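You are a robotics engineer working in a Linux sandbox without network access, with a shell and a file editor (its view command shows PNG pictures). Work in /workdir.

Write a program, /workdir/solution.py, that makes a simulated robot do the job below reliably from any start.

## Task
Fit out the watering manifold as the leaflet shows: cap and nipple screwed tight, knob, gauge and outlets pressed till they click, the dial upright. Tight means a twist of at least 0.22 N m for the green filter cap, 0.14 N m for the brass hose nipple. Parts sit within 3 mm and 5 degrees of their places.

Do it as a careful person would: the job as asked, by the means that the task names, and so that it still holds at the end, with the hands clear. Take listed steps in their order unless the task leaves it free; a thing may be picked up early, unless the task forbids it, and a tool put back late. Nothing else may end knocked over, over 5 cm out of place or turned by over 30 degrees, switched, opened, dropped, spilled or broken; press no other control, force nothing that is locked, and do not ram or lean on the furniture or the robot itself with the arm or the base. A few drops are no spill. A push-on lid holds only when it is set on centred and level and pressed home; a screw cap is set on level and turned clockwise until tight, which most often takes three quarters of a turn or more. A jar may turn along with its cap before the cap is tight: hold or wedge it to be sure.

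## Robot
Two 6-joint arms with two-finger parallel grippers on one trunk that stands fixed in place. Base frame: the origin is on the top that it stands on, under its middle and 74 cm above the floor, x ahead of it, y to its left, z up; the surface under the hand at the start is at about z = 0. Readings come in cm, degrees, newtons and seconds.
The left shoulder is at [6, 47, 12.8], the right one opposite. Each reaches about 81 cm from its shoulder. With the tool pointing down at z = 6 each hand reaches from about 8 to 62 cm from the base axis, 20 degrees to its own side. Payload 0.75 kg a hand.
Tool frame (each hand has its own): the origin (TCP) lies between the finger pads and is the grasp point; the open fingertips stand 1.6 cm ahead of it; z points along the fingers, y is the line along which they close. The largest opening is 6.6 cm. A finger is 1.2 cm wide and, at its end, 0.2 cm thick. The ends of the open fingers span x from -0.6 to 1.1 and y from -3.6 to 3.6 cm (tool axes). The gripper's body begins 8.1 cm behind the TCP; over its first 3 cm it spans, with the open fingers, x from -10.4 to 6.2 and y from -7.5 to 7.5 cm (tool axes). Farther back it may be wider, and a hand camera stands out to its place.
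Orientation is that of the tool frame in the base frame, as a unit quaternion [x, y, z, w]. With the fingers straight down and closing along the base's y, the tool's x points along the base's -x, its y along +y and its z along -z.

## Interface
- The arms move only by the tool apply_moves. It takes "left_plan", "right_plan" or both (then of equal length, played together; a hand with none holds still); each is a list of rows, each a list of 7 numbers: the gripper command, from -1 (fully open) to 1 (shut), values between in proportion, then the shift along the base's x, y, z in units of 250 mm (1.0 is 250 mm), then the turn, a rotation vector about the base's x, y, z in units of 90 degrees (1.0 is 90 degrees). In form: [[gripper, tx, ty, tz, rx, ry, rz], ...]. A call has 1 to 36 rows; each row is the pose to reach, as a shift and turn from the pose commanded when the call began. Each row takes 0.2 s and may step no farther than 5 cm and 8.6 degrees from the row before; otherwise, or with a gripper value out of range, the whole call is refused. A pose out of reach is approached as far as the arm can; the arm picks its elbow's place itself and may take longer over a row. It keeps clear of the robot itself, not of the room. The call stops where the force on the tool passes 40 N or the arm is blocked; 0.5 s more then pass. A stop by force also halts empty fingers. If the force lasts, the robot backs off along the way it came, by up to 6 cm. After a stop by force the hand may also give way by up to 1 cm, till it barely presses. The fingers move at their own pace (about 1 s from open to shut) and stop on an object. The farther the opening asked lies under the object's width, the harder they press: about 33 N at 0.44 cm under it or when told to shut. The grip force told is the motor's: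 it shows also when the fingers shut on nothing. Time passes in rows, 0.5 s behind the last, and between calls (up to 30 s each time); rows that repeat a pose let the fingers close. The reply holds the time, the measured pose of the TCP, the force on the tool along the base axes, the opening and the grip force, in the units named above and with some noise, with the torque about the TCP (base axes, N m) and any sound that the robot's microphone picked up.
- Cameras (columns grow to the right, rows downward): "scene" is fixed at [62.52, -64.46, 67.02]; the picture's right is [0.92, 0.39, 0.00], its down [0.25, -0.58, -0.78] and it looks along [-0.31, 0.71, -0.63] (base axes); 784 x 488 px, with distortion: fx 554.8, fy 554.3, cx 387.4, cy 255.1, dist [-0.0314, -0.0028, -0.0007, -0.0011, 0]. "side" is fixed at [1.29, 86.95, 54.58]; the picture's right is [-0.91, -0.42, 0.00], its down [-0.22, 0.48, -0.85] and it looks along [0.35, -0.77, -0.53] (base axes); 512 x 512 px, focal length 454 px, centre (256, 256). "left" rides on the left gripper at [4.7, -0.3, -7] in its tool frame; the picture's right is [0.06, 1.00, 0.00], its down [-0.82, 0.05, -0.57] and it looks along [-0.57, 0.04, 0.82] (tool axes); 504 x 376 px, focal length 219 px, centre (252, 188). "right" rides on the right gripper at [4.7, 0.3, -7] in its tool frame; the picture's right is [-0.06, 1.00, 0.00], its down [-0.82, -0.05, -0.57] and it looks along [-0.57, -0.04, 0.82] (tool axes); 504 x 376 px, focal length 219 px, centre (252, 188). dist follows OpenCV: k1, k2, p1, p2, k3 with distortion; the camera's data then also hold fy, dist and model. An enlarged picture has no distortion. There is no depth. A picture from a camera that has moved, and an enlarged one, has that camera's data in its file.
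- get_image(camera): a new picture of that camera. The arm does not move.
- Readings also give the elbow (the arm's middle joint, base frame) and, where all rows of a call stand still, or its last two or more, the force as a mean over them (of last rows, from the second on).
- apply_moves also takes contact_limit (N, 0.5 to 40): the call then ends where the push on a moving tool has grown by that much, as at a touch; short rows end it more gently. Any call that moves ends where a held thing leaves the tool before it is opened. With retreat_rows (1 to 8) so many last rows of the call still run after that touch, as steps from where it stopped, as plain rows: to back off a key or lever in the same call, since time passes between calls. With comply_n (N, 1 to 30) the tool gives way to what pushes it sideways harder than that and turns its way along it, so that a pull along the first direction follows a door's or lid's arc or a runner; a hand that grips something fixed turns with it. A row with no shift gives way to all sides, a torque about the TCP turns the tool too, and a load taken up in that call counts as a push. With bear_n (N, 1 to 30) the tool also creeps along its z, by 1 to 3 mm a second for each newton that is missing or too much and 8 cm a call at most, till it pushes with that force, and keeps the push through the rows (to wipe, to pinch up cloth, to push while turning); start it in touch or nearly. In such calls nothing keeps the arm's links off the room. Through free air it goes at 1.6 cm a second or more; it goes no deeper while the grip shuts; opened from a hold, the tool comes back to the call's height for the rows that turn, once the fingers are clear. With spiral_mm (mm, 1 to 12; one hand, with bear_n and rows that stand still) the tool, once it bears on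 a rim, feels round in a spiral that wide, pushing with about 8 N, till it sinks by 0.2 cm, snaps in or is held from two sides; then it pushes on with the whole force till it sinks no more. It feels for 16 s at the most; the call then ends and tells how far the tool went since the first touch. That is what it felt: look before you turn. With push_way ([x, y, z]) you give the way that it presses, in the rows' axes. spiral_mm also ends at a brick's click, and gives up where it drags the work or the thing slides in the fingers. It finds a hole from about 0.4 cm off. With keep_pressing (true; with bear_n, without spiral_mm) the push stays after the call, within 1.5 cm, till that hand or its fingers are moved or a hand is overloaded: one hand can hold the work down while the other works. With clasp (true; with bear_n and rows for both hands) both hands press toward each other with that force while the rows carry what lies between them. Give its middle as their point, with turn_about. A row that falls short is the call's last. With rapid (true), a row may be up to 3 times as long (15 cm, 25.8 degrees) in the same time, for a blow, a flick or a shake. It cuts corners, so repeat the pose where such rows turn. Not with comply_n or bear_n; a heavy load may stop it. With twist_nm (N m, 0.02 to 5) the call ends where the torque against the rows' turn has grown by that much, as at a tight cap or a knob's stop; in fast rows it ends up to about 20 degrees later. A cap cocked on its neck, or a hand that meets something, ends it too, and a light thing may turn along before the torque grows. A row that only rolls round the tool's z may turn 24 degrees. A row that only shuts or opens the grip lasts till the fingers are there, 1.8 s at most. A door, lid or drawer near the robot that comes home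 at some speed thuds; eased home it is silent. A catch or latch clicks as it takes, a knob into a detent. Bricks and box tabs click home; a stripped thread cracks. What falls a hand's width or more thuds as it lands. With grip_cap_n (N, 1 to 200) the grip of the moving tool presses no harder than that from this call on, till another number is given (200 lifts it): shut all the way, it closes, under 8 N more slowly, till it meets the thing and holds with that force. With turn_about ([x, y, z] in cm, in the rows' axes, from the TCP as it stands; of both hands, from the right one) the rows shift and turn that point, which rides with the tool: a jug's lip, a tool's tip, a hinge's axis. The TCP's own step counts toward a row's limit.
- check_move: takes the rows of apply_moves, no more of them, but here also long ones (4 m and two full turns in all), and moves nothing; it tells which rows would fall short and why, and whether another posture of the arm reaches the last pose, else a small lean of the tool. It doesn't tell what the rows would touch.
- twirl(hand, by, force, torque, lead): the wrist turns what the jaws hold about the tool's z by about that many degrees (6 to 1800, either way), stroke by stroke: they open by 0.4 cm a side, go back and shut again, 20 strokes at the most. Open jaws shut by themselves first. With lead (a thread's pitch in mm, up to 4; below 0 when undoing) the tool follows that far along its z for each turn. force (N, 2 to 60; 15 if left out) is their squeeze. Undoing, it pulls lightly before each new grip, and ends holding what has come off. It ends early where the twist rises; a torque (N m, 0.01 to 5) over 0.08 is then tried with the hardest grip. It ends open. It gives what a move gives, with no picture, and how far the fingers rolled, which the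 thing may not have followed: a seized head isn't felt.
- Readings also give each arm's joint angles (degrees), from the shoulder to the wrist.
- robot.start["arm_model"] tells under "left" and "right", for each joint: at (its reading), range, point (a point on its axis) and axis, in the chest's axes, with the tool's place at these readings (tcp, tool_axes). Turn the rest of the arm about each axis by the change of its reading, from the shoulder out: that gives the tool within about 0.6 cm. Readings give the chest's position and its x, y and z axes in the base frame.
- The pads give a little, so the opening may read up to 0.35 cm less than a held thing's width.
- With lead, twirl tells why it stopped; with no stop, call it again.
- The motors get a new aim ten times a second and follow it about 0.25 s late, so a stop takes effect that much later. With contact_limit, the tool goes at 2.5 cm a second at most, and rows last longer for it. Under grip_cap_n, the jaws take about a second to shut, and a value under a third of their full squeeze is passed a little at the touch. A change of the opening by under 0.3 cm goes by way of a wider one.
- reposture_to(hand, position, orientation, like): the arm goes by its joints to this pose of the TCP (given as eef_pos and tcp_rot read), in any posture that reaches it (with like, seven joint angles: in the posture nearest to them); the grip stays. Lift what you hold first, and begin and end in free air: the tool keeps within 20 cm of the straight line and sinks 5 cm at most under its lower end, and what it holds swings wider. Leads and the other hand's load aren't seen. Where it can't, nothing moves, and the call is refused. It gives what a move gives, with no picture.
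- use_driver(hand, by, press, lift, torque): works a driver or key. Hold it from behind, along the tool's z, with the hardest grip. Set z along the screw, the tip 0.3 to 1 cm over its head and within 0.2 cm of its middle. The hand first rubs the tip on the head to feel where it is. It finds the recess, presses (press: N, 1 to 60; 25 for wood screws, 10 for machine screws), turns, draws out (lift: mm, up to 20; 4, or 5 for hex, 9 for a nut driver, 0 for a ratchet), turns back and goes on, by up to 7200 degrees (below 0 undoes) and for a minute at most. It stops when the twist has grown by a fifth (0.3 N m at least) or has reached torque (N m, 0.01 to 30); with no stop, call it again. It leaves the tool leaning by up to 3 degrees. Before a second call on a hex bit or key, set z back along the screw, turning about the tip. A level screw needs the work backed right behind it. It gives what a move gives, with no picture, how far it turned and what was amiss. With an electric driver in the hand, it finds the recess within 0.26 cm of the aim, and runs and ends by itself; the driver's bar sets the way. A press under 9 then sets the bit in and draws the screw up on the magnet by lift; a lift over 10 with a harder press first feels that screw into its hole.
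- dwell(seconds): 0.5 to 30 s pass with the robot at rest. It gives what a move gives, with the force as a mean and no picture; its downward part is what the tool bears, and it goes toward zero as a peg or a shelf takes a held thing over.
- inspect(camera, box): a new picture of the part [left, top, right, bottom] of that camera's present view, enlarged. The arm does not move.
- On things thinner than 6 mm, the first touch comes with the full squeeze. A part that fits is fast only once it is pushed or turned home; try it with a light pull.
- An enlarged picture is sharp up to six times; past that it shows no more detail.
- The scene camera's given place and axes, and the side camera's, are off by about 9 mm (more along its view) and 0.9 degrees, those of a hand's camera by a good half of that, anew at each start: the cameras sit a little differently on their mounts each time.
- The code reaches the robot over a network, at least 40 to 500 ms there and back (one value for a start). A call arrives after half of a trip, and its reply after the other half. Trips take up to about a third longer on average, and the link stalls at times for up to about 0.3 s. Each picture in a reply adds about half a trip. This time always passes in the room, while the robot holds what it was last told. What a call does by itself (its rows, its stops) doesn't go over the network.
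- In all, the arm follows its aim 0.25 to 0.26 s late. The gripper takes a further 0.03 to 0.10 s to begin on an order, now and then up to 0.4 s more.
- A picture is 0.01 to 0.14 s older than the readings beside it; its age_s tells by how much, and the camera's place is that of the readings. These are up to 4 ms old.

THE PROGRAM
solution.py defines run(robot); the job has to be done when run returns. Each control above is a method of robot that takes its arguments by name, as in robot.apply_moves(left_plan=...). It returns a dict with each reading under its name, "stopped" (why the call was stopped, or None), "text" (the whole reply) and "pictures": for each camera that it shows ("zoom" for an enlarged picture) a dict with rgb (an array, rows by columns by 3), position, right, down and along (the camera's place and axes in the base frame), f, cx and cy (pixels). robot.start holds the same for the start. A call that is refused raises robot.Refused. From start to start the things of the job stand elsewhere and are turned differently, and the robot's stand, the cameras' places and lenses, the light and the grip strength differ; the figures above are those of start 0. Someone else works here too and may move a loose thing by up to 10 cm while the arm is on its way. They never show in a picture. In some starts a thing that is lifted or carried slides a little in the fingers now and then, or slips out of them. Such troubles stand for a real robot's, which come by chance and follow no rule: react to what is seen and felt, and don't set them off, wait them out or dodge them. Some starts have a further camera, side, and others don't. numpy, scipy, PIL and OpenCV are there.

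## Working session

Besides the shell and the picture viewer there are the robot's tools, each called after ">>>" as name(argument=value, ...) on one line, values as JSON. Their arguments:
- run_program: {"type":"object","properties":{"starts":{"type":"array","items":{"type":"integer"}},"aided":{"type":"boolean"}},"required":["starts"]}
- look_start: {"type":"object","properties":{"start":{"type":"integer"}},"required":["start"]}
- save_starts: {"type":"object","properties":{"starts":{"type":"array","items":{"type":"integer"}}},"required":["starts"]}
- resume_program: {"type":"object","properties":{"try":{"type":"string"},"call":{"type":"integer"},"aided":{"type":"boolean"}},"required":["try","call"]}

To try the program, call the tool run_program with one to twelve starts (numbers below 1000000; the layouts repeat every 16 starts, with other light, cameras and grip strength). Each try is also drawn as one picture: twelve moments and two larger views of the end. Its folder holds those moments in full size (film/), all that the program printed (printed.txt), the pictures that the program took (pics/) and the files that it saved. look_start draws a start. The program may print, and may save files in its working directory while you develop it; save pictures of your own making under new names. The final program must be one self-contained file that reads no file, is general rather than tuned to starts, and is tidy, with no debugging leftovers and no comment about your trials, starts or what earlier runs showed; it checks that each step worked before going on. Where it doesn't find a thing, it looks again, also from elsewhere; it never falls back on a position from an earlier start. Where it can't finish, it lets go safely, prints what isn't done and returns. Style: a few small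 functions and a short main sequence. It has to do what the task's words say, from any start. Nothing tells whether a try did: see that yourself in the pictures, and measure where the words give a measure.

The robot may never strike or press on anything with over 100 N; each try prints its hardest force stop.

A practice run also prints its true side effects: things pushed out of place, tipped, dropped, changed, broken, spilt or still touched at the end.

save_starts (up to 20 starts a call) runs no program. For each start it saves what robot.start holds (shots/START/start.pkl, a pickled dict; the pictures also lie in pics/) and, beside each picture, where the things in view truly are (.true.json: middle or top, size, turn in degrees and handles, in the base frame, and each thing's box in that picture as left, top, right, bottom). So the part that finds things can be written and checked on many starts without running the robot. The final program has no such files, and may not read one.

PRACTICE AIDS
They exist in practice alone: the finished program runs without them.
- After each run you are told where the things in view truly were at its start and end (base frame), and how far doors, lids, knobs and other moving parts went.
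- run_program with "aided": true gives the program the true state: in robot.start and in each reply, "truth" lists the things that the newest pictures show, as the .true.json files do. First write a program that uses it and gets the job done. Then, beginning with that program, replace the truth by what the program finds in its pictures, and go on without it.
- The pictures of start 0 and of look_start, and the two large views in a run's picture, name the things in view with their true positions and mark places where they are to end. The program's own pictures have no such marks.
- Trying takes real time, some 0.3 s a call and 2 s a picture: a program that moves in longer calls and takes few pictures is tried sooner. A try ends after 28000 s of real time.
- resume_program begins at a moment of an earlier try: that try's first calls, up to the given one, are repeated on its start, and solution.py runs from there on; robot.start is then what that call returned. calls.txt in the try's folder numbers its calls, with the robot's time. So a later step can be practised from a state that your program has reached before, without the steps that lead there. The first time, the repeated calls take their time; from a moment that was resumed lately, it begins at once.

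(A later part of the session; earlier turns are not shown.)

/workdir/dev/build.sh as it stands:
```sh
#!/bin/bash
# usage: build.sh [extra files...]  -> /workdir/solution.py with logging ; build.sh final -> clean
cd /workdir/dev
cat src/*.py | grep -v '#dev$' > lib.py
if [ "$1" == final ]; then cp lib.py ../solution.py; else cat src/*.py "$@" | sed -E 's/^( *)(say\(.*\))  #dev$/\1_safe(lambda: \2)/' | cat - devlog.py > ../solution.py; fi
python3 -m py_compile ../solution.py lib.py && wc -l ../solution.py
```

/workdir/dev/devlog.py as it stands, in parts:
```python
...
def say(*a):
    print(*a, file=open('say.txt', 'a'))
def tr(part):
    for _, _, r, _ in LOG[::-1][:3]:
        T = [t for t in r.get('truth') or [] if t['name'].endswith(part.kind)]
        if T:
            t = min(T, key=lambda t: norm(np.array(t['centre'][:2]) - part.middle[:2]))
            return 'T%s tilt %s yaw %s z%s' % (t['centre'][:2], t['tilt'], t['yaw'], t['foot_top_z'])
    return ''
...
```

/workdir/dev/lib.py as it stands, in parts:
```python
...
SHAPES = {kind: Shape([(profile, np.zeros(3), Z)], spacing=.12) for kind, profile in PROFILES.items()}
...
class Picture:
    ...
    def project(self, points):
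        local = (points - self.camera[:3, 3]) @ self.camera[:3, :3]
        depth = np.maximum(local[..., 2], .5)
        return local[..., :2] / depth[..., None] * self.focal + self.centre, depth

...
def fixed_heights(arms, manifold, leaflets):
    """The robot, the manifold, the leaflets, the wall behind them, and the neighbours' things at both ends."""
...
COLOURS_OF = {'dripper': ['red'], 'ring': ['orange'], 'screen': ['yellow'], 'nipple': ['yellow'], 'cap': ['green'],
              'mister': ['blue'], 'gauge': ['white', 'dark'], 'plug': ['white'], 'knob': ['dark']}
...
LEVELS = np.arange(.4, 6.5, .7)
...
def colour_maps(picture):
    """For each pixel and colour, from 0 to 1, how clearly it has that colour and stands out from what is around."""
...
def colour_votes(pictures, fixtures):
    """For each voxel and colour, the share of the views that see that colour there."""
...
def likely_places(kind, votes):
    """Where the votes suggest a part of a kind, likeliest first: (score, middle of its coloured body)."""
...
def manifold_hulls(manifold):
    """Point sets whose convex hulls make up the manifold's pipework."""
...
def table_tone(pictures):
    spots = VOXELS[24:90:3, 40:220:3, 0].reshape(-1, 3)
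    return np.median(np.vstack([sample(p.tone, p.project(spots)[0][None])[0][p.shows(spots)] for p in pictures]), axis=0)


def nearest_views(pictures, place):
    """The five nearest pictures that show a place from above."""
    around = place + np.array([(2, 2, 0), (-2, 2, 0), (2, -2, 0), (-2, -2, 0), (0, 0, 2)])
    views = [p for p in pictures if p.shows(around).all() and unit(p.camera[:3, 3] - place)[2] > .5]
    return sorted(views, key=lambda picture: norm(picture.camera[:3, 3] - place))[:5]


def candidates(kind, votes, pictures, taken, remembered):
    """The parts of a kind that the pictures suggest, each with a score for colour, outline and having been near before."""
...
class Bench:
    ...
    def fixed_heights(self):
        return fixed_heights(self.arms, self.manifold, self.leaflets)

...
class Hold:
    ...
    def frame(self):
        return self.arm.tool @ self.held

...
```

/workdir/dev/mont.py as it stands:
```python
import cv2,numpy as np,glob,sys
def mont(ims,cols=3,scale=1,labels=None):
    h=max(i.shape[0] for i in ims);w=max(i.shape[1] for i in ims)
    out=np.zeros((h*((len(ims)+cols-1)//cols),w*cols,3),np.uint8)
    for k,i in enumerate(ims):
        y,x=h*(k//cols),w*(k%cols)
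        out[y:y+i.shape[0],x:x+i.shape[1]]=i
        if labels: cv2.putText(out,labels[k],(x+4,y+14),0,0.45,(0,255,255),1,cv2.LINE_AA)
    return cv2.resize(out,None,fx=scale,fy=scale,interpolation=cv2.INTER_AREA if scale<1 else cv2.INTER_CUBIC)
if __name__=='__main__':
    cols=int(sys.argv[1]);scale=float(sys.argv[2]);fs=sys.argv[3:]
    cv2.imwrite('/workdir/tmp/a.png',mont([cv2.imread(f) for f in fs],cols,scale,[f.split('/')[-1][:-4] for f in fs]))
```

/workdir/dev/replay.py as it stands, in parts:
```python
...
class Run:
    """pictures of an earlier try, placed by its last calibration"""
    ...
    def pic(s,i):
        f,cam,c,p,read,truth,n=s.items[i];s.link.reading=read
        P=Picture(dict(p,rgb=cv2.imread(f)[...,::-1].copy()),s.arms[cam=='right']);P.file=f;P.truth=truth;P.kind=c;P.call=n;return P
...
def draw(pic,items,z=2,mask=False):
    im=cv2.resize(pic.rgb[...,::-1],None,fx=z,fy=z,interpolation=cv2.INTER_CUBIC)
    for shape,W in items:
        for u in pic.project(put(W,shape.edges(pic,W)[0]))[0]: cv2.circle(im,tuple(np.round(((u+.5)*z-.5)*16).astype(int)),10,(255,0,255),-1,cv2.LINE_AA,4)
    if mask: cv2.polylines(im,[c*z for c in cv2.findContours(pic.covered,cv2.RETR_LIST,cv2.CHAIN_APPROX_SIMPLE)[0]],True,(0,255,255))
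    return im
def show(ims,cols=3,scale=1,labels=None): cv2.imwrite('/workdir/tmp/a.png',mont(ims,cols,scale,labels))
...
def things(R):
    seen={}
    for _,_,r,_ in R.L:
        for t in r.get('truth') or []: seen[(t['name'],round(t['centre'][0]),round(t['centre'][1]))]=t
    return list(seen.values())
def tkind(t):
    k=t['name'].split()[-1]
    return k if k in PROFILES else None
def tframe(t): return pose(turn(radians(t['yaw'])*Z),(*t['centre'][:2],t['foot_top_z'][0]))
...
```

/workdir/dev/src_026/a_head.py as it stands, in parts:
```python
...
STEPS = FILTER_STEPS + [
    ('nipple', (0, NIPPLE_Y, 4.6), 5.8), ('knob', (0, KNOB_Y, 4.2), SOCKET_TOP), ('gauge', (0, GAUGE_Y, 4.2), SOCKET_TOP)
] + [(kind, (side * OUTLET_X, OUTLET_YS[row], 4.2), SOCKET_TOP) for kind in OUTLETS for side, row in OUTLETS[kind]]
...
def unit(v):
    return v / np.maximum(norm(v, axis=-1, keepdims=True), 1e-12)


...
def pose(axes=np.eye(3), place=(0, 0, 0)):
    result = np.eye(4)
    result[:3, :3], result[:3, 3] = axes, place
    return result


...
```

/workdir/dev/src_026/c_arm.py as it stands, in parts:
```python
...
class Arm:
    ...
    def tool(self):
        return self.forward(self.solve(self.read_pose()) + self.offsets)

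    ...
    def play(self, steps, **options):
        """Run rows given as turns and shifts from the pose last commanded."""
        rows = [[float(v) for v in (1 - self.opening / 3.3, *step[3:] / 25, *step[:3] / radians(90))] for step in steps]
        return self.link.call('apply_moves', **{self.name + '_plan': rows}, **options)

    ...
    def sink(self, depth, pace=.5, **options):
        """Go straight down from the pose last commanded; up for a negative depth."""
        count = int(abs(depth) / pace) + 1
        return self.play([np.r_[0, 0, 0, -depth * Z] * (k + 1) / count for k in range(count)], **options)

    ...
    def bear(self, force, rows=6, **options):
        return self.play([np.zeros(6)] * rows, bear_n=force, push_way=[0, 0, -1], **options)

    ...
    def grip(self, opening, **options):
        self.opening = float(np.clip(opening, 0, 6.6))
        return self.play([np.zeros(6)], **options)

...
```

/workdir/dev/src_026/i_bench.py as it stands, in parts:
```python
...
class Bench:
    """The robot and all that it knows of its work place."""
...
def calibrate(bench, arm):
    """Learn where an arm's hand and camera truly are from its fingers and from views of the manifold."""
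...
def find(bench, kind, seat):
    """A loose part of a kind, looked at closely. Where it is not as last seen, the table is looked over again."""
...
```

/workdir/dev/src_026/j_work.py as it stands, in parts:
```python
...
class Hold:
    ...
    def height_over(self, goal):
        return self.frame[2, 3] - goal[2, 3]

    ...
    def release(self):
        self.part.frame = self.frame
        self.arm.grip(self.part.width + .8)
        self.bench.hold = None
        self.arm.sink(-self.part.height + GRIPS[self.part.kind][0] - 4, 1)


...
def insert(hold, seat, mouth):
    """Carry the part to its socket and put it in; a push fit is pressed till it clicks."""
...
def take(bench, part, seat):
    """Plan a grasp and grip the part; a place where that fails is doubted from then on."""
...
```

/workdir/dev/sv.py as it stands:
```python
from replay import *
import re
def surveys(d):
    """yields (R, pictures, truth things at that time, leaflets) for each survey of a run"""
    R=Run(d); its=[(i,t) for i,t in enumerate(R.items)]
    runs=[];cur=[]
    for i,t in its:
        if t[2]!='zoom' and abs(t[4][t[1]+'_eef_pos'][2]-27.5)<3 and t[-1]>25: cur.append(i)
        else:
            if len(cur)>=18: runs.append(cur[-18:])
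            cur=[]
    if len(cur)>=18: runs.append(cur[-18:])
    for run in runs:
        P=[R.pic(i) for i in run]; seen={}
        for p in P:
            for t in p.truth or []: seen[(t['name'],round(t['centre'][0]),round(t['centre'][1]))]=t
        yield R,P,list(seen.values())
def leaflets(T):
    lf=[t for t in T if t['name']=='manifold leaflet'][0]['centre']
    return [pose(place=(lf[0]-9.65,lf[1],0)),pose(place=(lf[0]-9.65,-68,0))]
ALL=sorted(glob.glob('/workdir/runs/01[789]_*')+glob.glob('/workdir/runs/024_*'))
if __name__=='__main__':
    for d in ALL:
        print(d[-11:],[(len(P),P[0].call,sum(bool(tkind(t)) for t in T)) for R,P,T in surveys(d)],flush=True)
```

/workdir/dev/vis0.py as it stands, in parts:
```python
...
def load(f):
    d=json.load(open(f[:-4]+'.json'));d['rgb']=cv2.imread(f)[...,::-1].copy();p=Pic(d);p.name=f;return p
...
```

View /workdir/tmp/a.png

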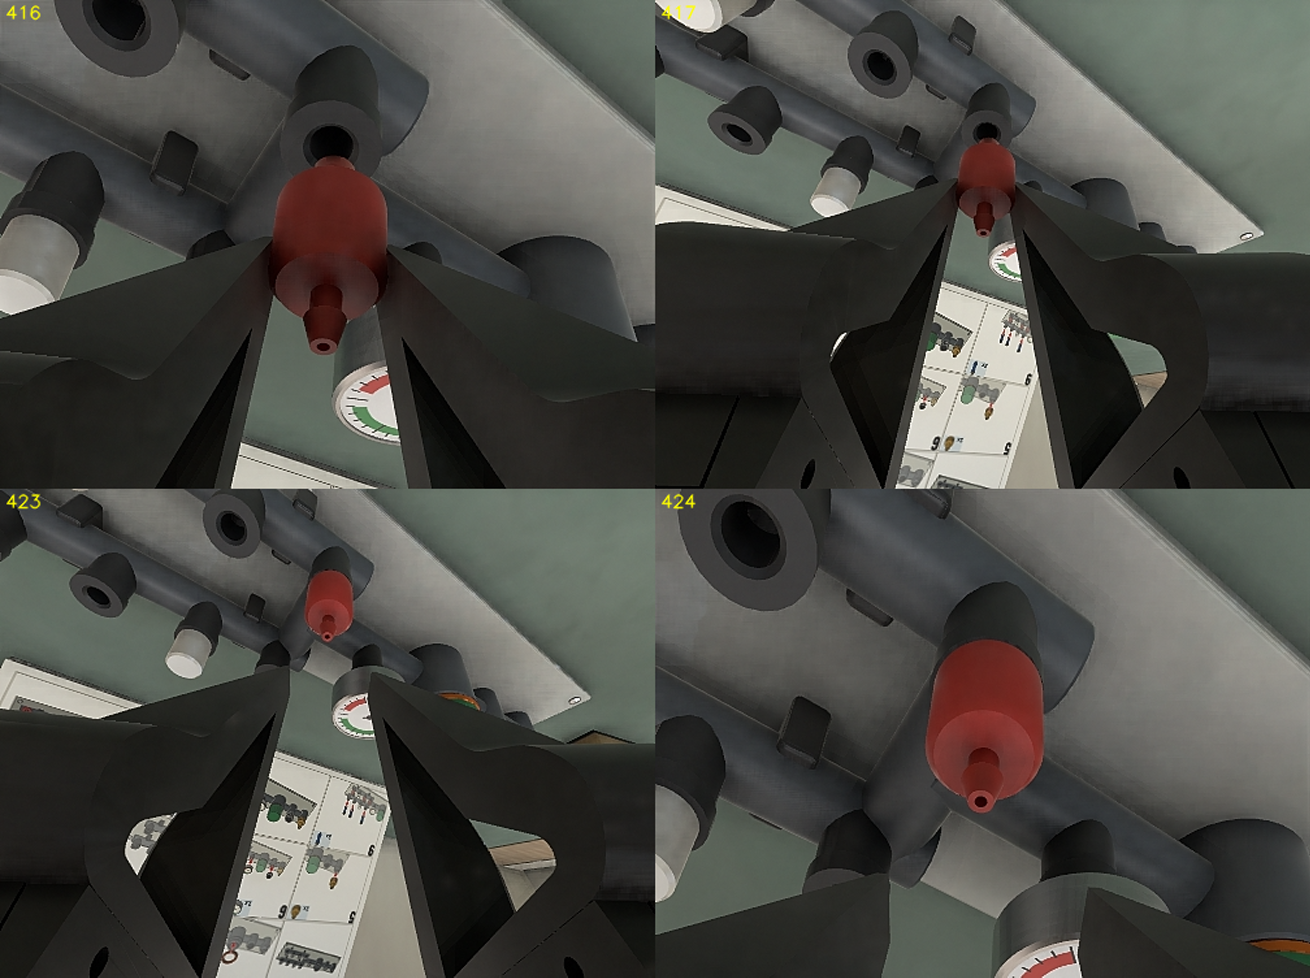

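```bash
cd /workdir/dev; cat > x6.py <<'E'

def run(robot):
    bench = Bench(robot)
    for arm in bench.arms:
        calibrate(bench, arm)
    for kind, place, mouth in (STEPS[8], STEPS[6], STEPS[11], STEPS[4]):
        seat = bench.manifold @ pose(place=place)
        part = find(bench, kind, seat)
        hold, _ = take(bench, part, seat)
        insert(hold, seat, mouth - place[2])
        arm = hold.arm
        def tell(what, r):
            part.frame = seat
            say('X', kind, what, r.get('heard'), 'F', r[arm.name + '_force'], 'h %.2f' % hold.height_over(seat), 'w', arm.width, tr(part))
            return str(r.get('heard'))
        def repress():
            tell('shut', arm.grip(0))
            for f in (4, 8, 12):
                if 'snap' in tell('bear %d' % f, arm.bear(f)): break
        for k in range(25):
            if 'pop' in tell('pull', arm.sink(-.15)): break
        tell('open', arm.grip(part.width + .8))
        tell('down', arm.sink(hold.height_over(seat) + .15 * (k + 1) * .5))
        repress()
        tell('open', arm.grip(part.width + .8))
        side = unit(arm.tool[:3, 1] * [1, 1, 0]); start = arm.tool
        for k in range(16):
            if 'pop' in tell('side %.2f' % ((arm.tool - start)[:3, 3] @ side), arm.play([np.r_[0, 0, 0, .15 * side]])): break
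        tell('back', arm.play([np.r_[0, 0, 0, -.15 * (k + 1) * side]]))
        repress()
        hold.release()
        part.frame, part.seated = seat, True
E
./build.sh x6.py
```

```text
1714 ../solution.py
```

>>> run_program(starts=[85], aided=true)

```text
start 85: the program ran to its end; ended at 549 s after 326 calls; force stops 0; side effects: none; picture: runs/027_start85/film.png
truly, at the start (base frame, cm): yellow filter screen middle [45.9, 17.3, 2.9], turned -140.0 degrees; orange seal ring middle [23.8, 22.4, 0.3], turned 10.0 degrees; green filter cap middle [47.9, 41.1, 2.8], turned -163.0 degrees; brass hose nipple middle [53.9, 46.7, 2.1], turned -97.0 degrees; black tap knob middle [17.6, 34.0, 1.7], turned -16.0 degrees; pressure gauge middle [21.3, 10.5, 2.0], turned -75.0 degrees; white blanking plug middle [24.0, 2.3, 1.5], turned -98.0 degrees; white blanking plug middle [50.9, -1.4, 1.5], turned -38.0 degrees; red dripper middle [23.0, -1.9, 2.1], turned 25.0 degrees; red dripper middle [36.2, -8.6, 2.1], turned -147.0 degrees; red dripper middle [50.9, -25.5, 2.1], turned -146.0 degrees; blue mister middle [40.1, -18.8, 4.2], turned -90.0 degrees; blue mister middle [45.3, -13.2, 4.2], turned -90.0 degrees; blue mister middle [45.3, -18.8, 4.2], turned -90.0 degrees; outlet block middle [37.5, -16.0, 0.9], turned -90.0 degrees; fitting block middle [38.1, 48.3, 0.9], turned -76.0 degrees
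truly, at the end (base frame, cm): yellow filter screen middle [45.9, 17.3, 2.9], turned -140.0 degrees; orange seal ring middle [23.8, 22.4, 0.3], turned 10.0 degrees; green filter cap middle [47.9, 41.1, 2.8], turned -163.0 degrees; brass hose nipple middle [53.9, 46.7, 2.1], turned -97.0 degrees; black tap knob middle [36.5, 26.2, 5.9], turned 13.0 degrees; pressure gauge middle [21.3, 10.5, 2.0], turned -75.0 degrees; white blanking plug middle [39.5, 5.6, 5.7], turned 141.0 degrees; white blanking plug middle [50.9, -1.4, 1.5], turned -38.0 degrees; red dripper middle [23.0, -1.9, 2.1], turned 25.0 degrees; red dripper middle [33.5, 9.8, 6.3], turned -111.0 degrees; red dripper middle [50.9, -25.5, 2.1], turned -146.0 degrees; blue mister middle [39.5, 9.8, 7.8], turned -31.0 degrees; blue mister middle [45.1, -13.6, 4.2], turned -91.0 degrees; blue mister middle [45.0, -19.2, 4.2], turned -91.0 degrees; fitting block middle [38.1, 48.3, 0.9], turned -76.0 degrees; eye nut middle [26.5, -43.5, 1.8], turned 0.0 degrees
calls 327 real 802 cpu 98
```

```bash
cd /workdir; grep "^X\|TROUBLE\|press\|  in " runs/027_start85/say.txt | cut -c1-170; cat runs/027_start85/printed.txt | tail
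```

```text
  in 0.09 0 T[33.5, 9.8] tilt 1 yaw -102.0 z[4.4, 8.6] call 104
  press 8 -0.13 1 T[33.5, 9.8] tilt 0 yaw -102.0 z[4.2, 8.3]
X dripper pull None F [-2.1, 3.5, 3.8] h -0.12 w 1.75 T[33.5, 9.8] tilt 0 yaw -102.0 z[4.2, 8.3]
X dripper pull None F [-2.6, 4.8, 0.1] h -0.12 w 1.75 T[33.5, 9.8] tilt 0 yaw -102.0 z[4.2, 8.3]
X dripper pull None F [-0.2, 1.5, -2.6] h -0.12 w 1.75 T[33.5, 9.8] tilt 0 yaw -102.0 z[4.2, 8.3]
X dripper pull None F [1.0, 0.9, -4.4] h -0.11 w 1.75 T[33.5, 9.8] tilt 0 yaw -101.0 z[4.2, 8.3]
X dripper pull None F [1.1, -0.3, -7.0] h -0.12 w 1.75 T[33.5, 9.8] tilt 0 yaw -101.0 z[4.2, 8.3]
X dripper pull pop F [0.1, -0.4, -2.8] h -0.02 w 1.75 T[33.5, 9.9] tilt 0 yaw -100.0 z[4.3, 8.4]
X dripper open None F [1.8, -2.4, -0.5] h -0.04 w 2.8 T[33.5, 9.8] tilt 0 yaw -100.0 z[4.3, 8.4]
X dripper down None F [1.4, -4.9, 1.4] h -0.09 w 2.8 T[33.5, 9.8] tilt 0 yaw -100.0 z[4.3, 8.4]
X dripper shut None F [1.6, -2.3, 2.1] h -0.09 w 1.73 T[33.5, 9.8] tilt 1 yaw -100.0 z[4.3, 8.5]
X dripper bear 4 snap F [-1.3, -1.3, 3.9] h -0.21 w 1.73 T[33.5, 9.8] tilt 1 yaw -100.0 z[4.2, 8.3]
X dripper open None F [-1.9, 3.4, 0.8] h -0.26 w 2.73 T[33.5, 9.8] tilt 0 yaw -100.0 z[4.2, 8.3]
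X dripper side 0.00 None F [0.3, -2.3, 0.8] h -0.27 w 2.73 T[33.5, 9.8] tilt 0 yaw -100.0 z[4.2, 8.3]
X dripper side 0.04 None F [1.3, -4.1, 1.5] h -0.30 w 2.73 T[33.5, 9.8] tilt 0 yaw -100.0 z[4.2, 8.3]
X dripper side 0.16 None F [2.1, -6.3, 0.7] h -0.44 w 2.74 T[33.5, 9.8] tilt 0 yaw -100.0 z[4.2, 8.3]
X dripper side 0.34 None F [4.3, -8.7, 1.1] h -0.57 w 2.76 T[33.5, 9.8] tilt 0 yaw -100.0 z[4.2, 8.3]
X dripper side 0.36 None F [3.6, -8.6, 2.2] h -0.60 w 2.76 T[33.5, 9.8] tilt 0 yaw -100.0 z[4.2, 8.3]
X dripper side 0.37 None F [4.6, -10.9, 0.7] h -0.71 w 2.77 T[33.5, 9.8] tilt 0 yaw -100.0 z[4.2, 8.3]
X dripper side 0.38 None F [5.1, -10.6, 1.0] h -0.74 w 2.77 T[33.5, 9.8] tilt 0 yaw -100.0 z[4.2, 8.3]
X dripper side 0.39 None F [5.5, -13.4, -0.9] h -0.75 w 2.78 T[33.5, 9.8] tilt 0 yaw -100.0 z[4.2, 8.3]
X dripper side 0.42 None F [6.2, -14.5, -1.7] h -0.76 w 2.8 T[33.5, 9.8] tilt 0 yaw -100.0 z[4.2, 8.3]
X dripper side 0.43 None F [6.1, -14.5, -1.8] h -0.76 w 2.81 T[33.5, 9.8] tilt 0 yaw -101.0 z[4.2, 8.3]
X dripper side 0.44 None F [5.3, -16.7, -2.5] h -0.75 w 2.85 T[33.5, 9.8] tilt 0 yaw -101.0 z[4.2, 8.3]
X dripper side 0.50 None F [3.8, -13.9, -3.0] h -0.75 w 2.82 T[33.5, 9.8] tilt 0 yaw -102.0 z[4.2, 8.3]
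X dripper side 0.49 None F [6.1, -18.0, -2.4] h -0.73 w 2.9 T[33.5, 9.8] tilt 0 yaw -103.0 z[4.2, 8.3]
X dripper side 0.49 None F [4.6, -16.7, -1.6] h -0.74 w 2.89 T[33.5, 9.8] tilt 0 yaw -105.0 z[4.2, 8.3]
X dripper side 0.51 None F [4.7, -18.8, -3.0] h -0.74 w 2.89 T[33.5, 9.8] tilt 0 yaw -107.0 z[4.2, 8.3]
X dripper side 0.54 None F [4.6, -18.4, -1.9] h -0.74 w 2.89 T[33.5, 9.8] tilt 0 yaw -109.0 z[4.2, 8.3]
X dripper back None F [-3.9, 6.7, -0.2] h -0.42 w 2.71 T[33.5, 9.8] tilt 0 yaw -110.0 z[4.2, 8.3]
X dripper shut None F [-2.7, 4.1, 0.6] h -0.35 w 1.75 T[33.5, 9.8] tilt 0 yaw -110.0 z[4.2, 8.3]
X dripper bear 4 None F [-5.4, 5.7, 6.8] h -0.35 w 1.75 T[33.5, 9.8] tilt 0 yaw -110.0 z[4.2, 8.3]
X dripper bear 8 None F [-5.0, 5.6, 13.0] h -0.36 w 1.77 T[33.5, 9.8] tilt 0 yaw -111.0 z[4.2, 8.3]
X dripper bear 12 None F [-5.1, 3.2, 15.9] h -0.36 w 1.77 T[33.5, 9.8] tilt 0 yaw -111.0 z[4.2, 8.3]
  in 0.11 2 T[39.5, 5.6] tilt 1 yaw -158.0 z[4.3, 7.3] call 164
  press 8 -0.01 3 T[39.5, 5.6] tilt 1 yaw -159.0 z[4.2, 7.2]
X plug pull None F [-1.5, 3.4, 7.3] h -0.07 w 1.43 T[39.5, 5.6] tilt 1 yaw -159.0 z[4.2, 7.2]
X plug pull None F [2.1, -1.8, 6.4] h -0.07 w 1.43 T[39.5, 5.6] tilt 1 yaw -158.0 z[4.2, 7.2]
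X plug pull None F [2.0, -1.0, 6.1] h -0.06 w 1.43 T[39.5, 5.6] tilt 1 yaw -158.0 z[4.2, 7.2]
X plug pull None F [-0.7, 2.6, 2.4] h -0.06 w 1.43 T[39.5, 5.6] tilt 1 yaw -158.0 z[4.2, 7.2]
X plug pull None F [-1.1, 0.6, -1.1] h -0.06 w 1.43 T[39.5, 5.6] tilt 1 yaw -158.0 z[4.2, 7.2]
X plug pull None F [-1.3, 1.0, -4.7] h -0.06 w 1.43 T[39.5, 5.6] tilt 1 yaw -158.0 z[4.2, 7.2]
X plug pull None F [-1.5, 2.2, -7.8] h -0.06 w 1.43 T[39.5, 5.6] tilt 1 yaw -158.0 z[4.2, 7.2]
X plug pull pop F [-0.9, 1.1, -4.0] h 0.07 w 1.43 T[39.5, 5.7] tilt 1 yaw -158.0 z[4.3, 7.3]
X plug open None F [0.5, -0.6, -1.3] h 0.08 w 2.45 T[39.5, 5.6] tilt 0 yaw -166.0 z[4.3, 7.3]
X plug down None F [1.6, -3.3, 3.4] h 0.05 w 2.45 T[39.5, 5.6] tilt 0 yaw -166.0 z[4.3, 7.3]
X plug shut None F [3.5, -2.8, 2.9] h -0.14 w 1.45 T[39.5, 5.6] tilt 3 yaw -167.0 z[4.3, 7.4]
X plug bear 4 snap F [0.3, -0.2, 4.9] h -0.23 w 1.44 T[39.5, 5.6] tilt 2 yaw -167.0 z[4.2, 7.2]
X plug open None F [-3.6, 4.4, 0.6] h -0.30 w 2.48 T[39.5, 5.6] tilt 0 yaw -167.0 z[4.2, 7.2]
X plug side 0.00 None F [-1.3, 0.3, 2.4] h -0.31 w 2.48 T[39.5, 5.6] tilt 0 yaw -167.0 z[4.2, 7.2]
X plug side -0.00 None F [3.8, -5.6, 0.7] h -0.55 w 2.48 T[39.5, 5.6] tilt 0 yaw -167.0 z[4.2, 7.2]
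X plug side 0.21 None F [4.6, -7.0, 5.4] h -0.59 w 2.39 T[39.5, 5.6] tilt 0 yaw -167.0 z[4.2, 7.2]
X plug side 0.23 None F [5.5, -10.3, 5.6] h -0.60 w 2.48 T[39.5, 5.6] tilt 0 yaw -167.0 z[4.2, 7.2]
X plug side 0.25 None F [7.4, -10.7, 4.4] h -0.61 w 2.51 T[39.5, 5.6] tilt 0 yaw -167.0 z[4.2, 7.2]
X plug side 0.26 None F [8.5, -12.3, 3.3] h -0.61 w 2.5 T[39.5, 5.6] tilt 0 yaw -167.0 z[4.2, 7.2]
X plug side 0.29 None F [7.7, -11.8, 3.8] h -0.62 w 2.5 T[39.5, 5.6] tilt 0 yaw -167.0 z[4.2, 7.2]
X plug side 0.38 None F [9.1, -14.3, 3.4] h -0.62 w 2.52 T[39.5, 5.6] tilt 0 yaw -167.0 z[4.2, 7.2]
X plug side 0.41 None F [10.2, -15.9, 3.2] h -0.61 w 2.57 T[39.5, 5.6] tilt 0 yaw -167.0 z[4.2, 7.2]
X plug side 0.43 None F [11.5, -17.3, 3.1] h -0.61 w 2.58 T[39.5, 5.6] tilt 0 yaw -167.0 z[4.2, 7.2]
X plug side 0.45 None F [11.1, -16.8, 2.1] h -0.62 w 2.57 T[39.5, 5.6] tilt 0 yaw -169.0 z[4.2, 7.2]
X plug side 0.47 None F [12.8, -19.7, 0.6] h -0.64 w 2.61 T[39.5, 5.6] tilt 0 yaw -173.0 z[4.2, 7.2]
X plug side 0.51 None F [14.5, -23.6, -0.4] h -0.62 w 2.65 T[39.5, 5.6] tilt 0 yaw -179.0 z[4.2, 7.2]
X plug side 0.53 None F [13.9, -23.2, -1.0] h -0.64 w 2.65 T[39.5, 5.6] tilt 1 yaw 172.0 z[4.2, 7.2]
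X plug side 0.53 None F [13.3, -23.5, 0.2] h -0.62 w 2.65 T[39.5, 5.6] tilt 0 yaw 161.0 z[4.2, 7.2]
X plug side 0.57 None F [11.8, -22.8, 0.1] h -0.62 w 2.65 T[39.5, 5.6] tilt 0 yaw 151.0 z[4.2, 7.2]
X plug back None F [-6.5, 8.1, -1.1] h -0.45 w 2.45 T[39.5, 5.6] tilt 0 yaw 145.0 z[4.2, 7.2]
X plug shut None F [-5.9, 6.5, 0.3] h -0.42 w 1.46 T[39.5, 5.6] tilt 0 yaw 144.0 z[4.2, 7.2]
X plug bear 4 None F [-1.3, -0.1, 3.6] h -0.42 w 1.46 T[39.5, 5.6] tilt 0 yaw 142.0 z[4.2, 7.2]
X plug bear 8 None F [-2.0, 1.3, 10.0] h -0.42 w 1.46 T[39.5, 5.6] tilt 0 yaw 141.0 z[4.2, 7.2]
X plug bear 12 None F [-2.0, 1.5, 14.5] h -0.42 w 1.46 T[39.5, 5.6] tilt 1 yaw 141.0 z[4.2, 7.2]
  in 0.36 4 T[39.4, 9.8] tilt 1 yaw -30.0 z[4.6, 11.7] call 237
  press 8 -0.00 5 T[39.5, 9.8] tilt 0 yaw -30.0 z[4.2, 11.3]
X mister pull None F [1.5, 1.5, 3.1] h -0.04 w 1.45 T[39.5, 9.8] tilt 0 yaw -30.0 z[4.2, 11.3]
X mister pull None F [-1.4, -1.9, 0.9] h -0.04 w 1.45 T[39.5, 9.8] tilt 0 yaw -30.0 z[4.2, 11.3]
X mister pull None F [-2.2, -4.4, -2.1] h -0.04 w 1.45 T[39.5, 9.8] tilt 0 yaw -30.0 z[4.2, 11.3]
X mister pull None F [-2.6, -5.4, -3.5] h -0.04 w 1.45 T[39.5, 9.8] tilt 0 yaw -30.0 z[4.2, 11.3]
X mister pull None F [-2.4, -5.4, -6.9] h -0.03 w 1.45 T[39.5, 9.8] tilt 0 yaw -30.0 z[4.2, 11.3]
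X mister pull None F [-2.5, -5.4, -7.6] h -0.03 w 1.45 T[39.5, 9.8] tilt 0 yaw -30.0 z[4.2, 11.3]
X mister pull pop F [-2.2, -5.2, -4.7] h 0.13 w 1.45 T[39.4, 9.7] tilt 1 yaw -30.0 z[4.4, 11.5]
X mister open None F [-5.3, -11.2, -1.7] h 0.46 w 2.37 T[39.5, 9.8] tilt 0 yaw -31.0 z[4.3, 11.4]
X mister down None F [2.9, 4.2, 1.8] h -0.30 w 2.37 T[39.5, 9.8] tilt 0 yaw -31.0 z[4.3, 11.4]
X mister shut None F [3.8, 7.8, 2.8] h -0.46 w 1.42 T[39.5, 9.8] tilt 1 yaw -31.0 z[4.3, 11.4]
X mister bear 4 snap F [-1.2, -3.0, 5.6] h -0.57 w 1.42 T[39.5, 9.8] tilt 1 yaw -31.0 z[4.2, 11.3]
X mister open None F [1.8, 3.7, 3.2] h -0.91 w 2.32 T[39.5, 9.8] tilt 0 yaw -31.0 z[4.2, 11.3]
X mister side 0.00 None F [0.3, 1.0, 2.1] h -1.01 w 2.32 T[39.5, 9.8] tilt 0 yaw -31.0 z[4.2, 11.3]
X mister side 0.15 None F [-2.4, -3.7, 0.3] h -1.03 w 2.32 T[39.5, 9.8] tilt 0 yaw -31.0 z[4.2, 11.3]
X mister side 0.25 None F [4.3, 4.3, 2.1] h -1.04 w 2.32 T[39.5, 9.8] tilt 0 yaw -31.0 z[4.2, 11.3]
X mister side 0.28 None F [4.0, 3.9, 1.9] h -1.05 w 2.33 T[39.5, 9.8] tilt 0 yaw -31.0 z[4.2, 11.3]
X mister side 0.29 None F [2.8, 4.4, 2.2] h -1.07 w 2.33 T[39.5, 9.8] tilt 0 yaw -31.0 z[4.2, 11.3]
X mister side 0.29 None F [5.2, 6.5, 1.9] h -1.24 w 2.33 T[39.5, 9.8] tilt 0 yaw -31.0 z[4.2, 11.3]
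X mister side 0.31 None F [3.0, 3.1, -0.4] h -1.38 w 2.33 T[39.5, 9.8] tilt 0 yaw -31.0 z[4.2, 11.3]
X mister side 0.39 None F [0.6, -0.4, -1.0] h -1.38 w 2.36 T[39.5, 9.8] tilt 0 yaw -31.0 z[4.2, 11.3]
X mister side 0.40 None F [-3.7, -7.9, -0.7] h -1.39 w 2.36 T[39.5, 9.8] tilt 0 yaw -31.0 z[4.2, 11.3]
X mister side 0.40 None F [0.9, -0.4, -1.8] h -1.38 w 2.36 T[39.5, 9.8] tilt 0 yaw -31.0 z[4.2, 11.3]
X mister side 0.40 None F [2.5, 1.0, -1.7] h -1.38 w 2.36 T[39.5, 9.8] tilt 0 yaw -31.0 z[4.2, 11.3]
X mister side 0.41 None F [-0.5, -7.5, -2.4] h -1.38 w 2.37 T[39.5, 9.8] tilt 0 yaw -31.0 z[4.2, 11.3]
X mister side 0.41 None F [-3.2, -11.3, -3.9] h -1.31 w 2.37 T[39.5, 9.8] tilt 0 yaw -31.0 z[4.2, 11.3]
X mister side 0.41 None F [0.2, -6.2, -1.5] h -1.31 w 2.37 T[39.5, 9.8] tilt 0 yaw -31.0 z[4.2, 11.3]
X mister side 0.43 None F [-3.1, -10.4, -4.5] h -1.31 w 2.38 T[39.5, 9.8] tilt 0 yaw -31.0 z[4.2, 11.3]
X mister side 0.43 None F [-1.8, -9.5, -1.3] h -1.31 w 2.38 T[39.5, 9.8] tilt 0 yaw -31.0 z[4.2, 11.3]
X mister back None F [-9.0, -12.8, -2.9] h -1.30 w 2.35 T[39.5, 9.8] tilt 0 yaw -31.0 z[4.2, 11.3]
X mister shut None F [-7.9, -14.6, -0.2] h -1.29 w 1.29 T[39.5, 9.8] tilt 0 yaw -31.0 z[4.2, 11.3]
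X mister bear 4 None F [-1.2, -3.2, 8.9] h -1.31 w 1.29 T[39.5, 9.8] tilt 1 yaw -31.0 z[4.2, 11.3]
X mister bear 8 None F [-2.6, -4.7, 9.8] h -1.31 w 1.29 T[39.5, 9.8] tilt 0 yaw -31.0 z[4.2, 11.3]
X mister bear 12 None F [-3.7, -6.8, 13.7] h -1.32 w 1.29 T[39.5, 9.8] tilt 1 yaw -31.0 z[4.2, 11.3]
  in 0.56 6 T[36.5, 26.2] tilt 2 yaw 14.0 z[4.8, 8.2] call 297
  press 8 -0.12 7 T[36.5, 26.2] tilt 0 yaw 14.0 z[4.2, 7.5]
X knob pull None F [-0.6, -0.1, 8.1] h -0.17 w 2.84 T[36.5, 26.2] tilt 0 yaw 15.0 z[4.2, 7.5]
X knob pull None F [4.0, -2.7, 5.4] h -0.17 w 2.84 T[36.5, 26.2] tilt 0 yaw 15.0 z[4.2, 7.5]
X knob pull None F [0.0, 0.0, -0.4] h -0.16 w 2.84 T[36.5, 26.2] tilt 0 yaw 15.0 z[4.2, 7.5]
X knob pull None F [0.3, -1.0, -3.3] h -0.16 w 2.84 T[36.5, 26.2] tilt 0 yaw 15.0 z[4.2, 7.5]
X knob pull None F [0.4, 0.3, -8.7] h -0.16 w 2.84 T[36.5, 26.2] tilt 0 yaw 15.0 z[4.2, 7.5]
X knob pull pop F [0.7, -0.3, -4.1] h 0.01 w 2.84 T[36.5, 26.2] tilt 0 yaw 15.0 z[4.4, 7.7]
X knob open None F [0.3, -0.2, -1.7] h 0.03 w 3.83 T[36.5, 26.2] tilt 0 yaw 15.0 z[4.3, 7.6]
X knob down None F [2.4, -2.4, 2.7] h -0.01 w 3.83 T[36.5, 26.2] tilt 0 yaw 15.0 z[4.3, 7.6]
X knob shut None F [2.5, -2.2, 2.6] h -0.06 w 2.84 T[36.5, 26.2] tilt 0 yaw 15.0 z[4.3, 7.6]
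X knob bear 4 snap F [2.7, -2.2, 6.1] h -0.17 w 2.84 T[36.5, 26.2] tilt 0 yaw 15.0 z[4.2, 7.5]
X knob open None F [1.0, -0.6, 2.7] h -0.19 w 3.81 T[36.5, 26.2] tilt 0 yaw 15.0 z[4.2, 7.5]
X knob side 0.00 None F [0.1, -1.1, 1.3] h -0.19 w 3.81 T[36.5, 26.2] tilt 0 yaw 15.0 z[4.2, 7.5]
X knob side 0.07 None F [1.7, -2.1, 1.5] h -0.28 w 3.81 T[36.5, 26.2] tilt 0 yaw 15.0 z[4.2, 7.5]
X knob side 0.23 None F [5.0, -3.3, 0.5] h -0.45 w 3.83 T[36.5, 26.2] tilt 0 yaw 15.0 z[4.2, 7.5]
X knob side 0.42 None F [7.4, -5.6, 1.6] h -0.49 w 3.84 T[36.5, 26.2] tilt 0 yaw 15.0 z[4.2, 7.5]
X knob side 0.43 None F [10.1, -7.8, -0.5] h -0.50 w 3.92 T[36.5, 26.2] tilt 0 yaw 15.0 z[4.2, 7.5]
X knob side 0.49 None F [12.2, -9.5, -1.9] h -0.51 w 3.93 T[36.5, 26.2] tilt 0 yaw 15.0 z[4.2, 7.5]
X knob side 0.51 None F [11.1, -8.8, -3.5] h -0.51 w 3.95 T[36.5, 26.2] tilt 0 yaw 15.0 z[4.2, 7.5]
X knob side 0.53 None F [14.3, -12.0, -2.6] h -0.51 w 3.96 T[36.5, 26.2] tilt 0 yaw 15.0 z[4.2, 7.5]
X knob side 0.54 None F [15.2, -13.0, -2.8] h -0.52 w 3.99 T[36.5, 26.2] tilt 0 yaw 15.0 z[4.2, 7.5]
X knob side 0.56 None F [17.4, -16.7, -4.3] h -0.55 w 4.04 T[36.5, 26.2] tilt 0 yaw 15.0 z[4.2, 7.5]
X knob side 0.57 None F [20.1, -17.6, -5.5] h -0.55 w 4.08 T[36.5, 26.2] tilt 0 yaw 15.0 z[4.2, 7.5]
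X knob side 0.60 None F [20.3, -18.0, -8.3] h -0.56 w 4.12 T[36.5, 26.2] tilt 0 yaw 14.0 z[4.2, 7.5]
X knob side 0.60 pop F [13.6, -13.0, 1.1] h -0.15 w 3.99 T[36.4, 26.4] tilt 11 yaw 12.0 z[4.0, 8.0]
X knob back None F [-6.1, 4.1, -0.9] h -0.44 w 3.85 T[36.5, 26.2] tilt 0 yaw 14.0 z[4.3, 7.6]
X knob shut None F [-3.4, 2.2, -0.2] h -0.38 w 2.85 T[36.4, 26.3] tilt 4 yaw 13.0 z[4.2, 7.8]
X knob bear 4 snap F [-0.4, -0.2, 7.1] h -0.54 w 2.84 T[36.5, 26.2] tilt 3 yaw 13.0 z[4.1, 7.6]
calls 327 real 802 cpu 98
```

```bash
cd /workdir; python3 - <<'E'
import pickle,glob,numpy as np
for run,c in (('026_start85',423),('020_start2',924)):
    L=pickle.load(open('/workdir/runs/%s/log.pkl'%run,'rb'))
    print('=====',run)
    for n in list(range(c-3,c+3))+[len(L)-1]:
        name,k,r=L[n][:3]
        print(n+1,r.get('heard'),[(t['name'].split()[-1],t['centre'][:2],t['foot_top_z'],t['yaw']) for t in r.get('truth') or [] if t['foot_top_z'][0]>3.5 and t['name'].split()[-1] not in('cap','ring')])
print()
for f in sorted(glob.glob('/workdir/runs/02[456]*/log.pkl')):
    L=pickle.load(open(f,'rb')); last={}
    for _,_,r,_ in L:
        for t in r.get('truth') or []:
            k=t['name'].split()[-1]
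            if k in('knob','gauge','plug','dripper','mister') and 3.9<t['foot_top_z'][0]<4.5 and t['tilt']<3: last[k,round(t['centre'][0]-.01),round(t['centre'][1])]=t['foot_top_z'][0]
    print(f.split('/')[-2],sum('snap' in str(x[2].get('heard')) for x in L),[(k,v) for k,v in last.items() if v!=4.2])
E
```

```text
===== 026_start85
421 snap [('nipple', [36.5, 31.2], [4.6, 8.8], -97.0), ('knob', [36.5, 26.2], [4.2, 7.5], 59.0), ('gauge', [36.5, 14.4], [4.2, 8.1], -90.0), ('plug', [39.5, 5.6], [4.2, 7.2], -159.0), ('plug', [33.5, 1.4], [4.2, 7.2], -83.0), ('dripper', [33.5, 9.8], [4.2, 8.3], -73.0)]
422 None [('nipple', [36.5, 31.2], [4.6, 8.8], -97.0), ('knob', [36.5, 26.2], [4.2, 7.5], 59.0), ('gauge', [36.5, 14.4], [4.2, 8.1], -90.0), ('plug', [39.5, 5.6], [4.2, 7.2], -159.0), ('plug', [33.5, 1.4], [4.2, 7.2], -83.0), ('dripper', [33.5, 9.8], [4.2, 8.3], -73.0)]
423 pop [('nipple', [36.5, 31.2], [4.6, 8.8], -97.0), ('knob', [36.5, 26.2], [4.2, 7.5], 59.0), ('gauge', [36.5, 14.4], [4.2, 8.1], -90.0), ('plug', [39.5, 5.6], [4.2, 7.2], -159.0), ('plug', [33.5, 1.4], [4.2, 7.2], -83.0), ('dripper', [33.5, 9.8], [4.2, 8.3], -73.0)]
424 None [('nipple', [36.5, 31.2], [4.6, 8.8], -97.0), ('knob', [36.5, 26.2], [4.2, 7.5], 59.0), ('gauge', [36.5, 14.4], [4.2, 8.1], -90.0), ('plug', [39.5, 5.6], [4.2, 7.2], -159.0), ('plug', [33.5, 1.4], [4.2, 7.2], -83.0), ('dripper', [33.5, 9.8], [4.2, 8.3], -73.0)]
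425 None [('nipple', [36.5, 31.2], [4.6, 8.8], -97.0), ('knob', [36.5, 26.2], [4.2, 7.5], 59.0), ('gauge', [36.5, 14.4], [4.2, 8.1], -90.0), ('plug', [39.5, 5.6], [4.2, 7.2], -159.0), ('plug', [33.5, 1.4], [4.2, 7.2], -83.0), ('dripper', [33.5, 9.8], [4.2, 8.3], -73.0)]
426 None [('nipple', [36.5, 31.2], [4.6, 8.8], -97.0), ('knob', [36.5, 26.2], [4.2, 7.5], 59.0), ('gauge', [36.5, 14.4], [4.2, 8.1], -90.0), ('plug', [39.5, 5.6], [4.2, 7.2], -159.0), ('plug', [33.5, 1.4], [4.2, 7.2], -83.0), ('dripper', [33.5, 9.8], [4.2, 8.3], -73.0)]
598 None [('nipple', [36.5, 31.2], [4.6, 8.8], -97.0), ('knob', [36.5, 26.2], [4.2, 7.5], 59.0), ('gauge', [36.5, 14.4], [4.2, 8.1], -90.0), ('plug', [39.5, 5.6], [4.2, 7.2], -159.0), ('plug', [33.5, 1.4], [4.2, 7.2], -83.0), ('dripper', [33.5, 5.6], [4.2, 8.3], -49.0), ('dripper', [33.5, 9.8], [4.2, 8.3], -73.0), ('dripper', [33.5, -2.8], [4.2, 8.3], -86.0), ('mister', [39.5, 9.8], [4.2, 11.3], -30.0), ('mister', [39.5, 1.4], [4.2, 11.3], -90.0), ('mister', [39.5, -2.8], [4.2, 11.3], -32.0)]
===== 020_start2
922 None [('knob', [36.5, 21.2], [4.2, 7.5], -156.0), ('plug', [39.5, 0.6], [4.2, 7.2], 139.0), ('plug', [33.5, -3.6], [4.2, 7.2], -33.0), ('dripper', [33.5, 4.8], [4.2, 8.3], 8.0)]
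923 None [('knob', [36.5, 21.2], [4.2, 7.5], -156.0), ('plug', [39.5, 0.6], [4.2, 7.2], 139.0), ('plug', [33.5, -3.6], [4.2, 7.2], -33.0), ('dripper', [33.5, 4.8], [4.2, 8.3], 8.0)]
924 pop [('knob', [36.5, 21.2], [4.2, 7.5], -156.0), ('plug', [39.5, 0.6], [4.2, 7.2], 139.0), ('plug', [33.5, -3.6], [4.2, 7.2], -33.0), ('dripper', [33.5, 4.8], [4.2, 8.3], 8.0)]
925 None [('knob', [36.5, 21.2], [4.2, 7.5], -156.0), ('plug', [39.5, 0.6], [4.2, 7.2], 139.0), ('plug', [33.5, -3.6], [4.2, 7.2], -33.0), ('dripper', [33.5, 4.8], [4.2, 8.3], 8.0)]
926 None [('knob', [36.5, 21.2], [4.2, 7.5], -156.0), ('plug', [39.5, 0.6], [4.2, 7.2], 139.0), ('plug', [33.5, -3.6], [4.2, 7.2], -33.0), ('dripper', [33.5, 4.8], [4.2, 8.3], 8.0)]
927 None [('knob', [36.5, 21.2], [4.2, 7.5], -156.0), ('plug', [39.5, 0.6], [4.2, 7.2], 139.0), ('plug', [33.5, -3.6], [4.2, 7.2], -33.0), ('dripper', [33.5, 4.8], [4.2, 8.3], 8.0)]
1411 None [('knob', [36.5, 21.2], [4.2, 7.5], -156.0), ('plug', [39.5, 0.6], [4.2, 7.2], 139.0), ('plug', [33.5, -3.6], [4.2, 7.2], -33.0), ('dripper', [33.5, 4.8], [4.2, 8.3], 8.0), ('dripper', [33.5, -7.8], [4.2, 8.3], -155.0), ('dripper', [33.5, 0.6], [4.2, 8.3], -99.0), ('mister', [39.5, 4.8], [4.2, 11.3], -43.0), ('mister', [39.5, -3.6], [4.2, 11.3], -89.0)]

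024_start64 10 []
024_start65 10 []
024_start66 10 []
024_start67 10 []
024_start68 2 []
024_start69 10 []
024_start70 10 []
024_start71 10 []
024_start72 10 [(('plug', 34, -14), 4.3)]
024_start74 10 []
024_start75 10 []
024_start77 10 []
025_start68 10 []
025_start73 10 []
025_start74 9 []
025_start76 10 []
025_start78 10 []
025_start79 10 []
026_start80 10 [(('gauge', 36, 10), 4.4)]
026_start82 10 []
026_start83 10 []
026_start85 10 []
026_start89 10 []
026_start90 10 []
026_start91 10 []
026_start93 10 []
```

```bash
cd /workdir/dev; ./build.sh >/dev/null; cat q6.py; cat > p3.py <<'E'
from replay import *
import lib
R=Run(sys.argv[1]) if (sys:=__import__('sys')) else 0
lo,hi=int(sys.argv[2]),int(sys.argv[3]); kind=sys.argv[4]
P=[R.pic(i) for i,t in enumerate(R.items) if lo<=t[6]<=hi and t[2]!='zoom']
print(len(P))
for a in R.arms: a.table_tone=table_tone([p for p in P if p.arm is a])
M=R.cal.manifold
votes=colour_votes(P,manifold_hulls(M))
T=[t for t in things(R) if tkind(t)==kind][0]; print(T)
V=np.max([votes[c] for c in COLOURS_OF[kind]],axis=0)
for s,p in likely_places(kind,V)[:14]: print(round(s,2),p)
H=fixed_heights(R.arms,M,[pose(place=(50,0,0))])
for s,p in candidates(kind,votes,P,H,[]): print('cand',round(s,2),p.frame[:3,3])
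c=np.array(T['centre'])
ims=[]
for p in nearest_views(P,c):
    u=p.project(c)[0].astype(int); im=draw(p,[(SHAPES[kind],tframe(T))],4); 
    ims.append(cv2.getRectSubPix(im,(400,400),(float(u[0]*4),float(u[1]*4))))
    cm=colour_maps(p); m=np.dstack([cm[...,5],cm[...,6],0*cm[...,0]]); 
    ims.append(cv2.getRectSubPix(cv2.resize(np.uint8(m*255),None,fx=4,fy=4),(400,400),(float(u[0]*4),float(u[1]*4))))
show(ims,4)
i,j=int(c[0]*2),int((c[1]+64)*2)
for l in range(len(LEVELS)): print(round(LEVELS[l],1),V[i,j-7:j+8,l])
E
python3 p3.py 026_start90 35 73 gauge
```

```text
from sv import *
import lib,sys
out=[]
for d in ALL[16:][int(sys.argv[1])::2]:
    for R,P,T in surveys(d):
        t0=time.time()
        for arm in R.arms: arm.table_tone=table_tone([p for p in P if p.arm is arm])
        M=R.cal.manifold
        seats=[(k,put(M,pl)) for k,pl,_ in STEPS]
        parts=[Part(tkind(t),tframe(t)) for t in T if tkind(t)]
        seated=[p for p in parts if any(k==p.kind and norm(s-p.frame[:3,3])<1.6 for k,s in seats)]
        for p in seated: p.frame=pose(place=min((s for k,s in seats if k==p.kind),key=lambda s:norm(s-p.frame[:3,3])))
        votes=colour_votes(P,manifold_hulls(M)+[(p.points-p.middle)*1.1+p.middle for p in seated])
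        taken=fixed_heights(R.arms,M,leaflets(things(R)))
        line=[]
        for kind in PROFILES:
            true=[p for p in parts if p.kind==kind and p not in seated]
            if not true: continue
            C=list(candidates(kind,votes,P,taken,[]))
            near=lambda c,ps:[p for p in ps if norm((c.middle-p.middle)[:2])<3]
            ts=[max([s for s,c in C if near(c,[p])],default=-1) for p in true]
            fs=max([(s,c.middle[:2].round(),[p.kind for p in near(c,parts)]) for s,c in C if not near(c,true)],default=(0,),key=itemgetter(0))
            out.append((kind,min(ts),fs[0]))
            if min(ts)-fs[0]<.2: line.append('%s %.2f vs %.2f %s'%(kind,min(ts),fs[0],fs[1:]))
        print(d[-11:],P[0].call,'%.0fs'%(time.time()-t0),'; '.join(line),flush=True)
pickle.dump(out,open('/workdir/tmp/q6_%s.pkl'%sys.argv[1],'wb'))
18
{'name': 'pressure gauge', 'centre': [34.8, 12.3, 2.8], 'size': [4.0, 4.0, 3.9], 'yaw': -117.0, 'tilt': 1, 'foot_top_z': [0.8, 4.7]}
0.79 [16.54 15.45  1.4 ]
0.61 [ 31.6  -13.65   2.09]
0.54 [0.49 0.19 1.79]
0.52 [ 66.6  -25.21   2.28]
0.5 [ 10.92 -29.17   2.25]
0.49 [15.35 54.89  3.16]
0.48 [ 0.08 51.75  6.  ]
0.47 [ 20.14 -18.76   2.31]
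0.47 [  0.2  -42.34   1.8 ]
0.44 [  4.49 -50.78   4.95]
0.43 [  2.27 -50.16   2.8 ]
0.42 [34.78 -3.59  2.74]
0.4 [49.49 14.05  1.81]
0.39 [ 31.64 -23.18   1.87]
cand 0.62 [16.54 15.45 -1.5 ]
cand 0.59 [ 31.6  -13.65  -0.81]
cand 0.47 [ 66.6  -25.21  -0.62]
cand 0.42 [ 10.92 -29.17  -0.66]
cand 0.53 [15.35 54.89  0.26]
cand 0.24 [ 0.08 51.75  3.1 ]
cand 0.36 [ 20.14 -18.76  -0.59]
cand 0.46 [34.78 -3.59 -0.16]
cand 0.6 [49.49 14.05 -1.09]
cand 0.51 [ 31.64 -23.18  -1.03]
0.4 [0.91 0.65 0.68 0.77 0.54 0.68 0.55 0.62 0.78 0.65 0.51 0.6  0.32 0.16 0.12]
1.1 [0.93 0.9  0.64 0.9  0.49 0.48 0.72 0.59 0.57 0.45 0.54 0.5  0.48 0.22 0.13]
1.8 [0.86 0.94 0.65 0.44 0.66 0.91 0.79 0.69 0.5  0.52 0.42 0.38 0.5  0.36 0.2 ]
2.5 [0.94 0.89 0.75 0.51 0.73 0.68 0.88 0.82 0.75 0.58 0.33 0.45 0.5  0.38 0.29]
3.2 [0.9  0.88 0.91 0.63 0.61 0.59 0.81 0.95 0.91 0.76 0.61 0.33 0.3  0.44 0.33]
3.9 [0.91 0.93 0.88 0.78 0.83 0.49 0.95 0.95 0.95 0.95 0.83 0.55 0.21 0.21 0.36]
4.6 [0.78 0.74 0.76 0.78 0.82 0.5  0.95 0.95 0.95 0.95 0.92 0.95 0.24 0.11 0.18]
5.3 [0.68 0.68 0.72 0.71 0.71 0.95 0.79 0.95 0.95 0.95 0.95 0.8  0.42 0.17 0.17]
6.0 [0.71 0.72 0.72 0.72 0.7  0.56 0.95 0.95 0.79 0.87 0.73 0.66 0.51 0.24 0.28]
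```

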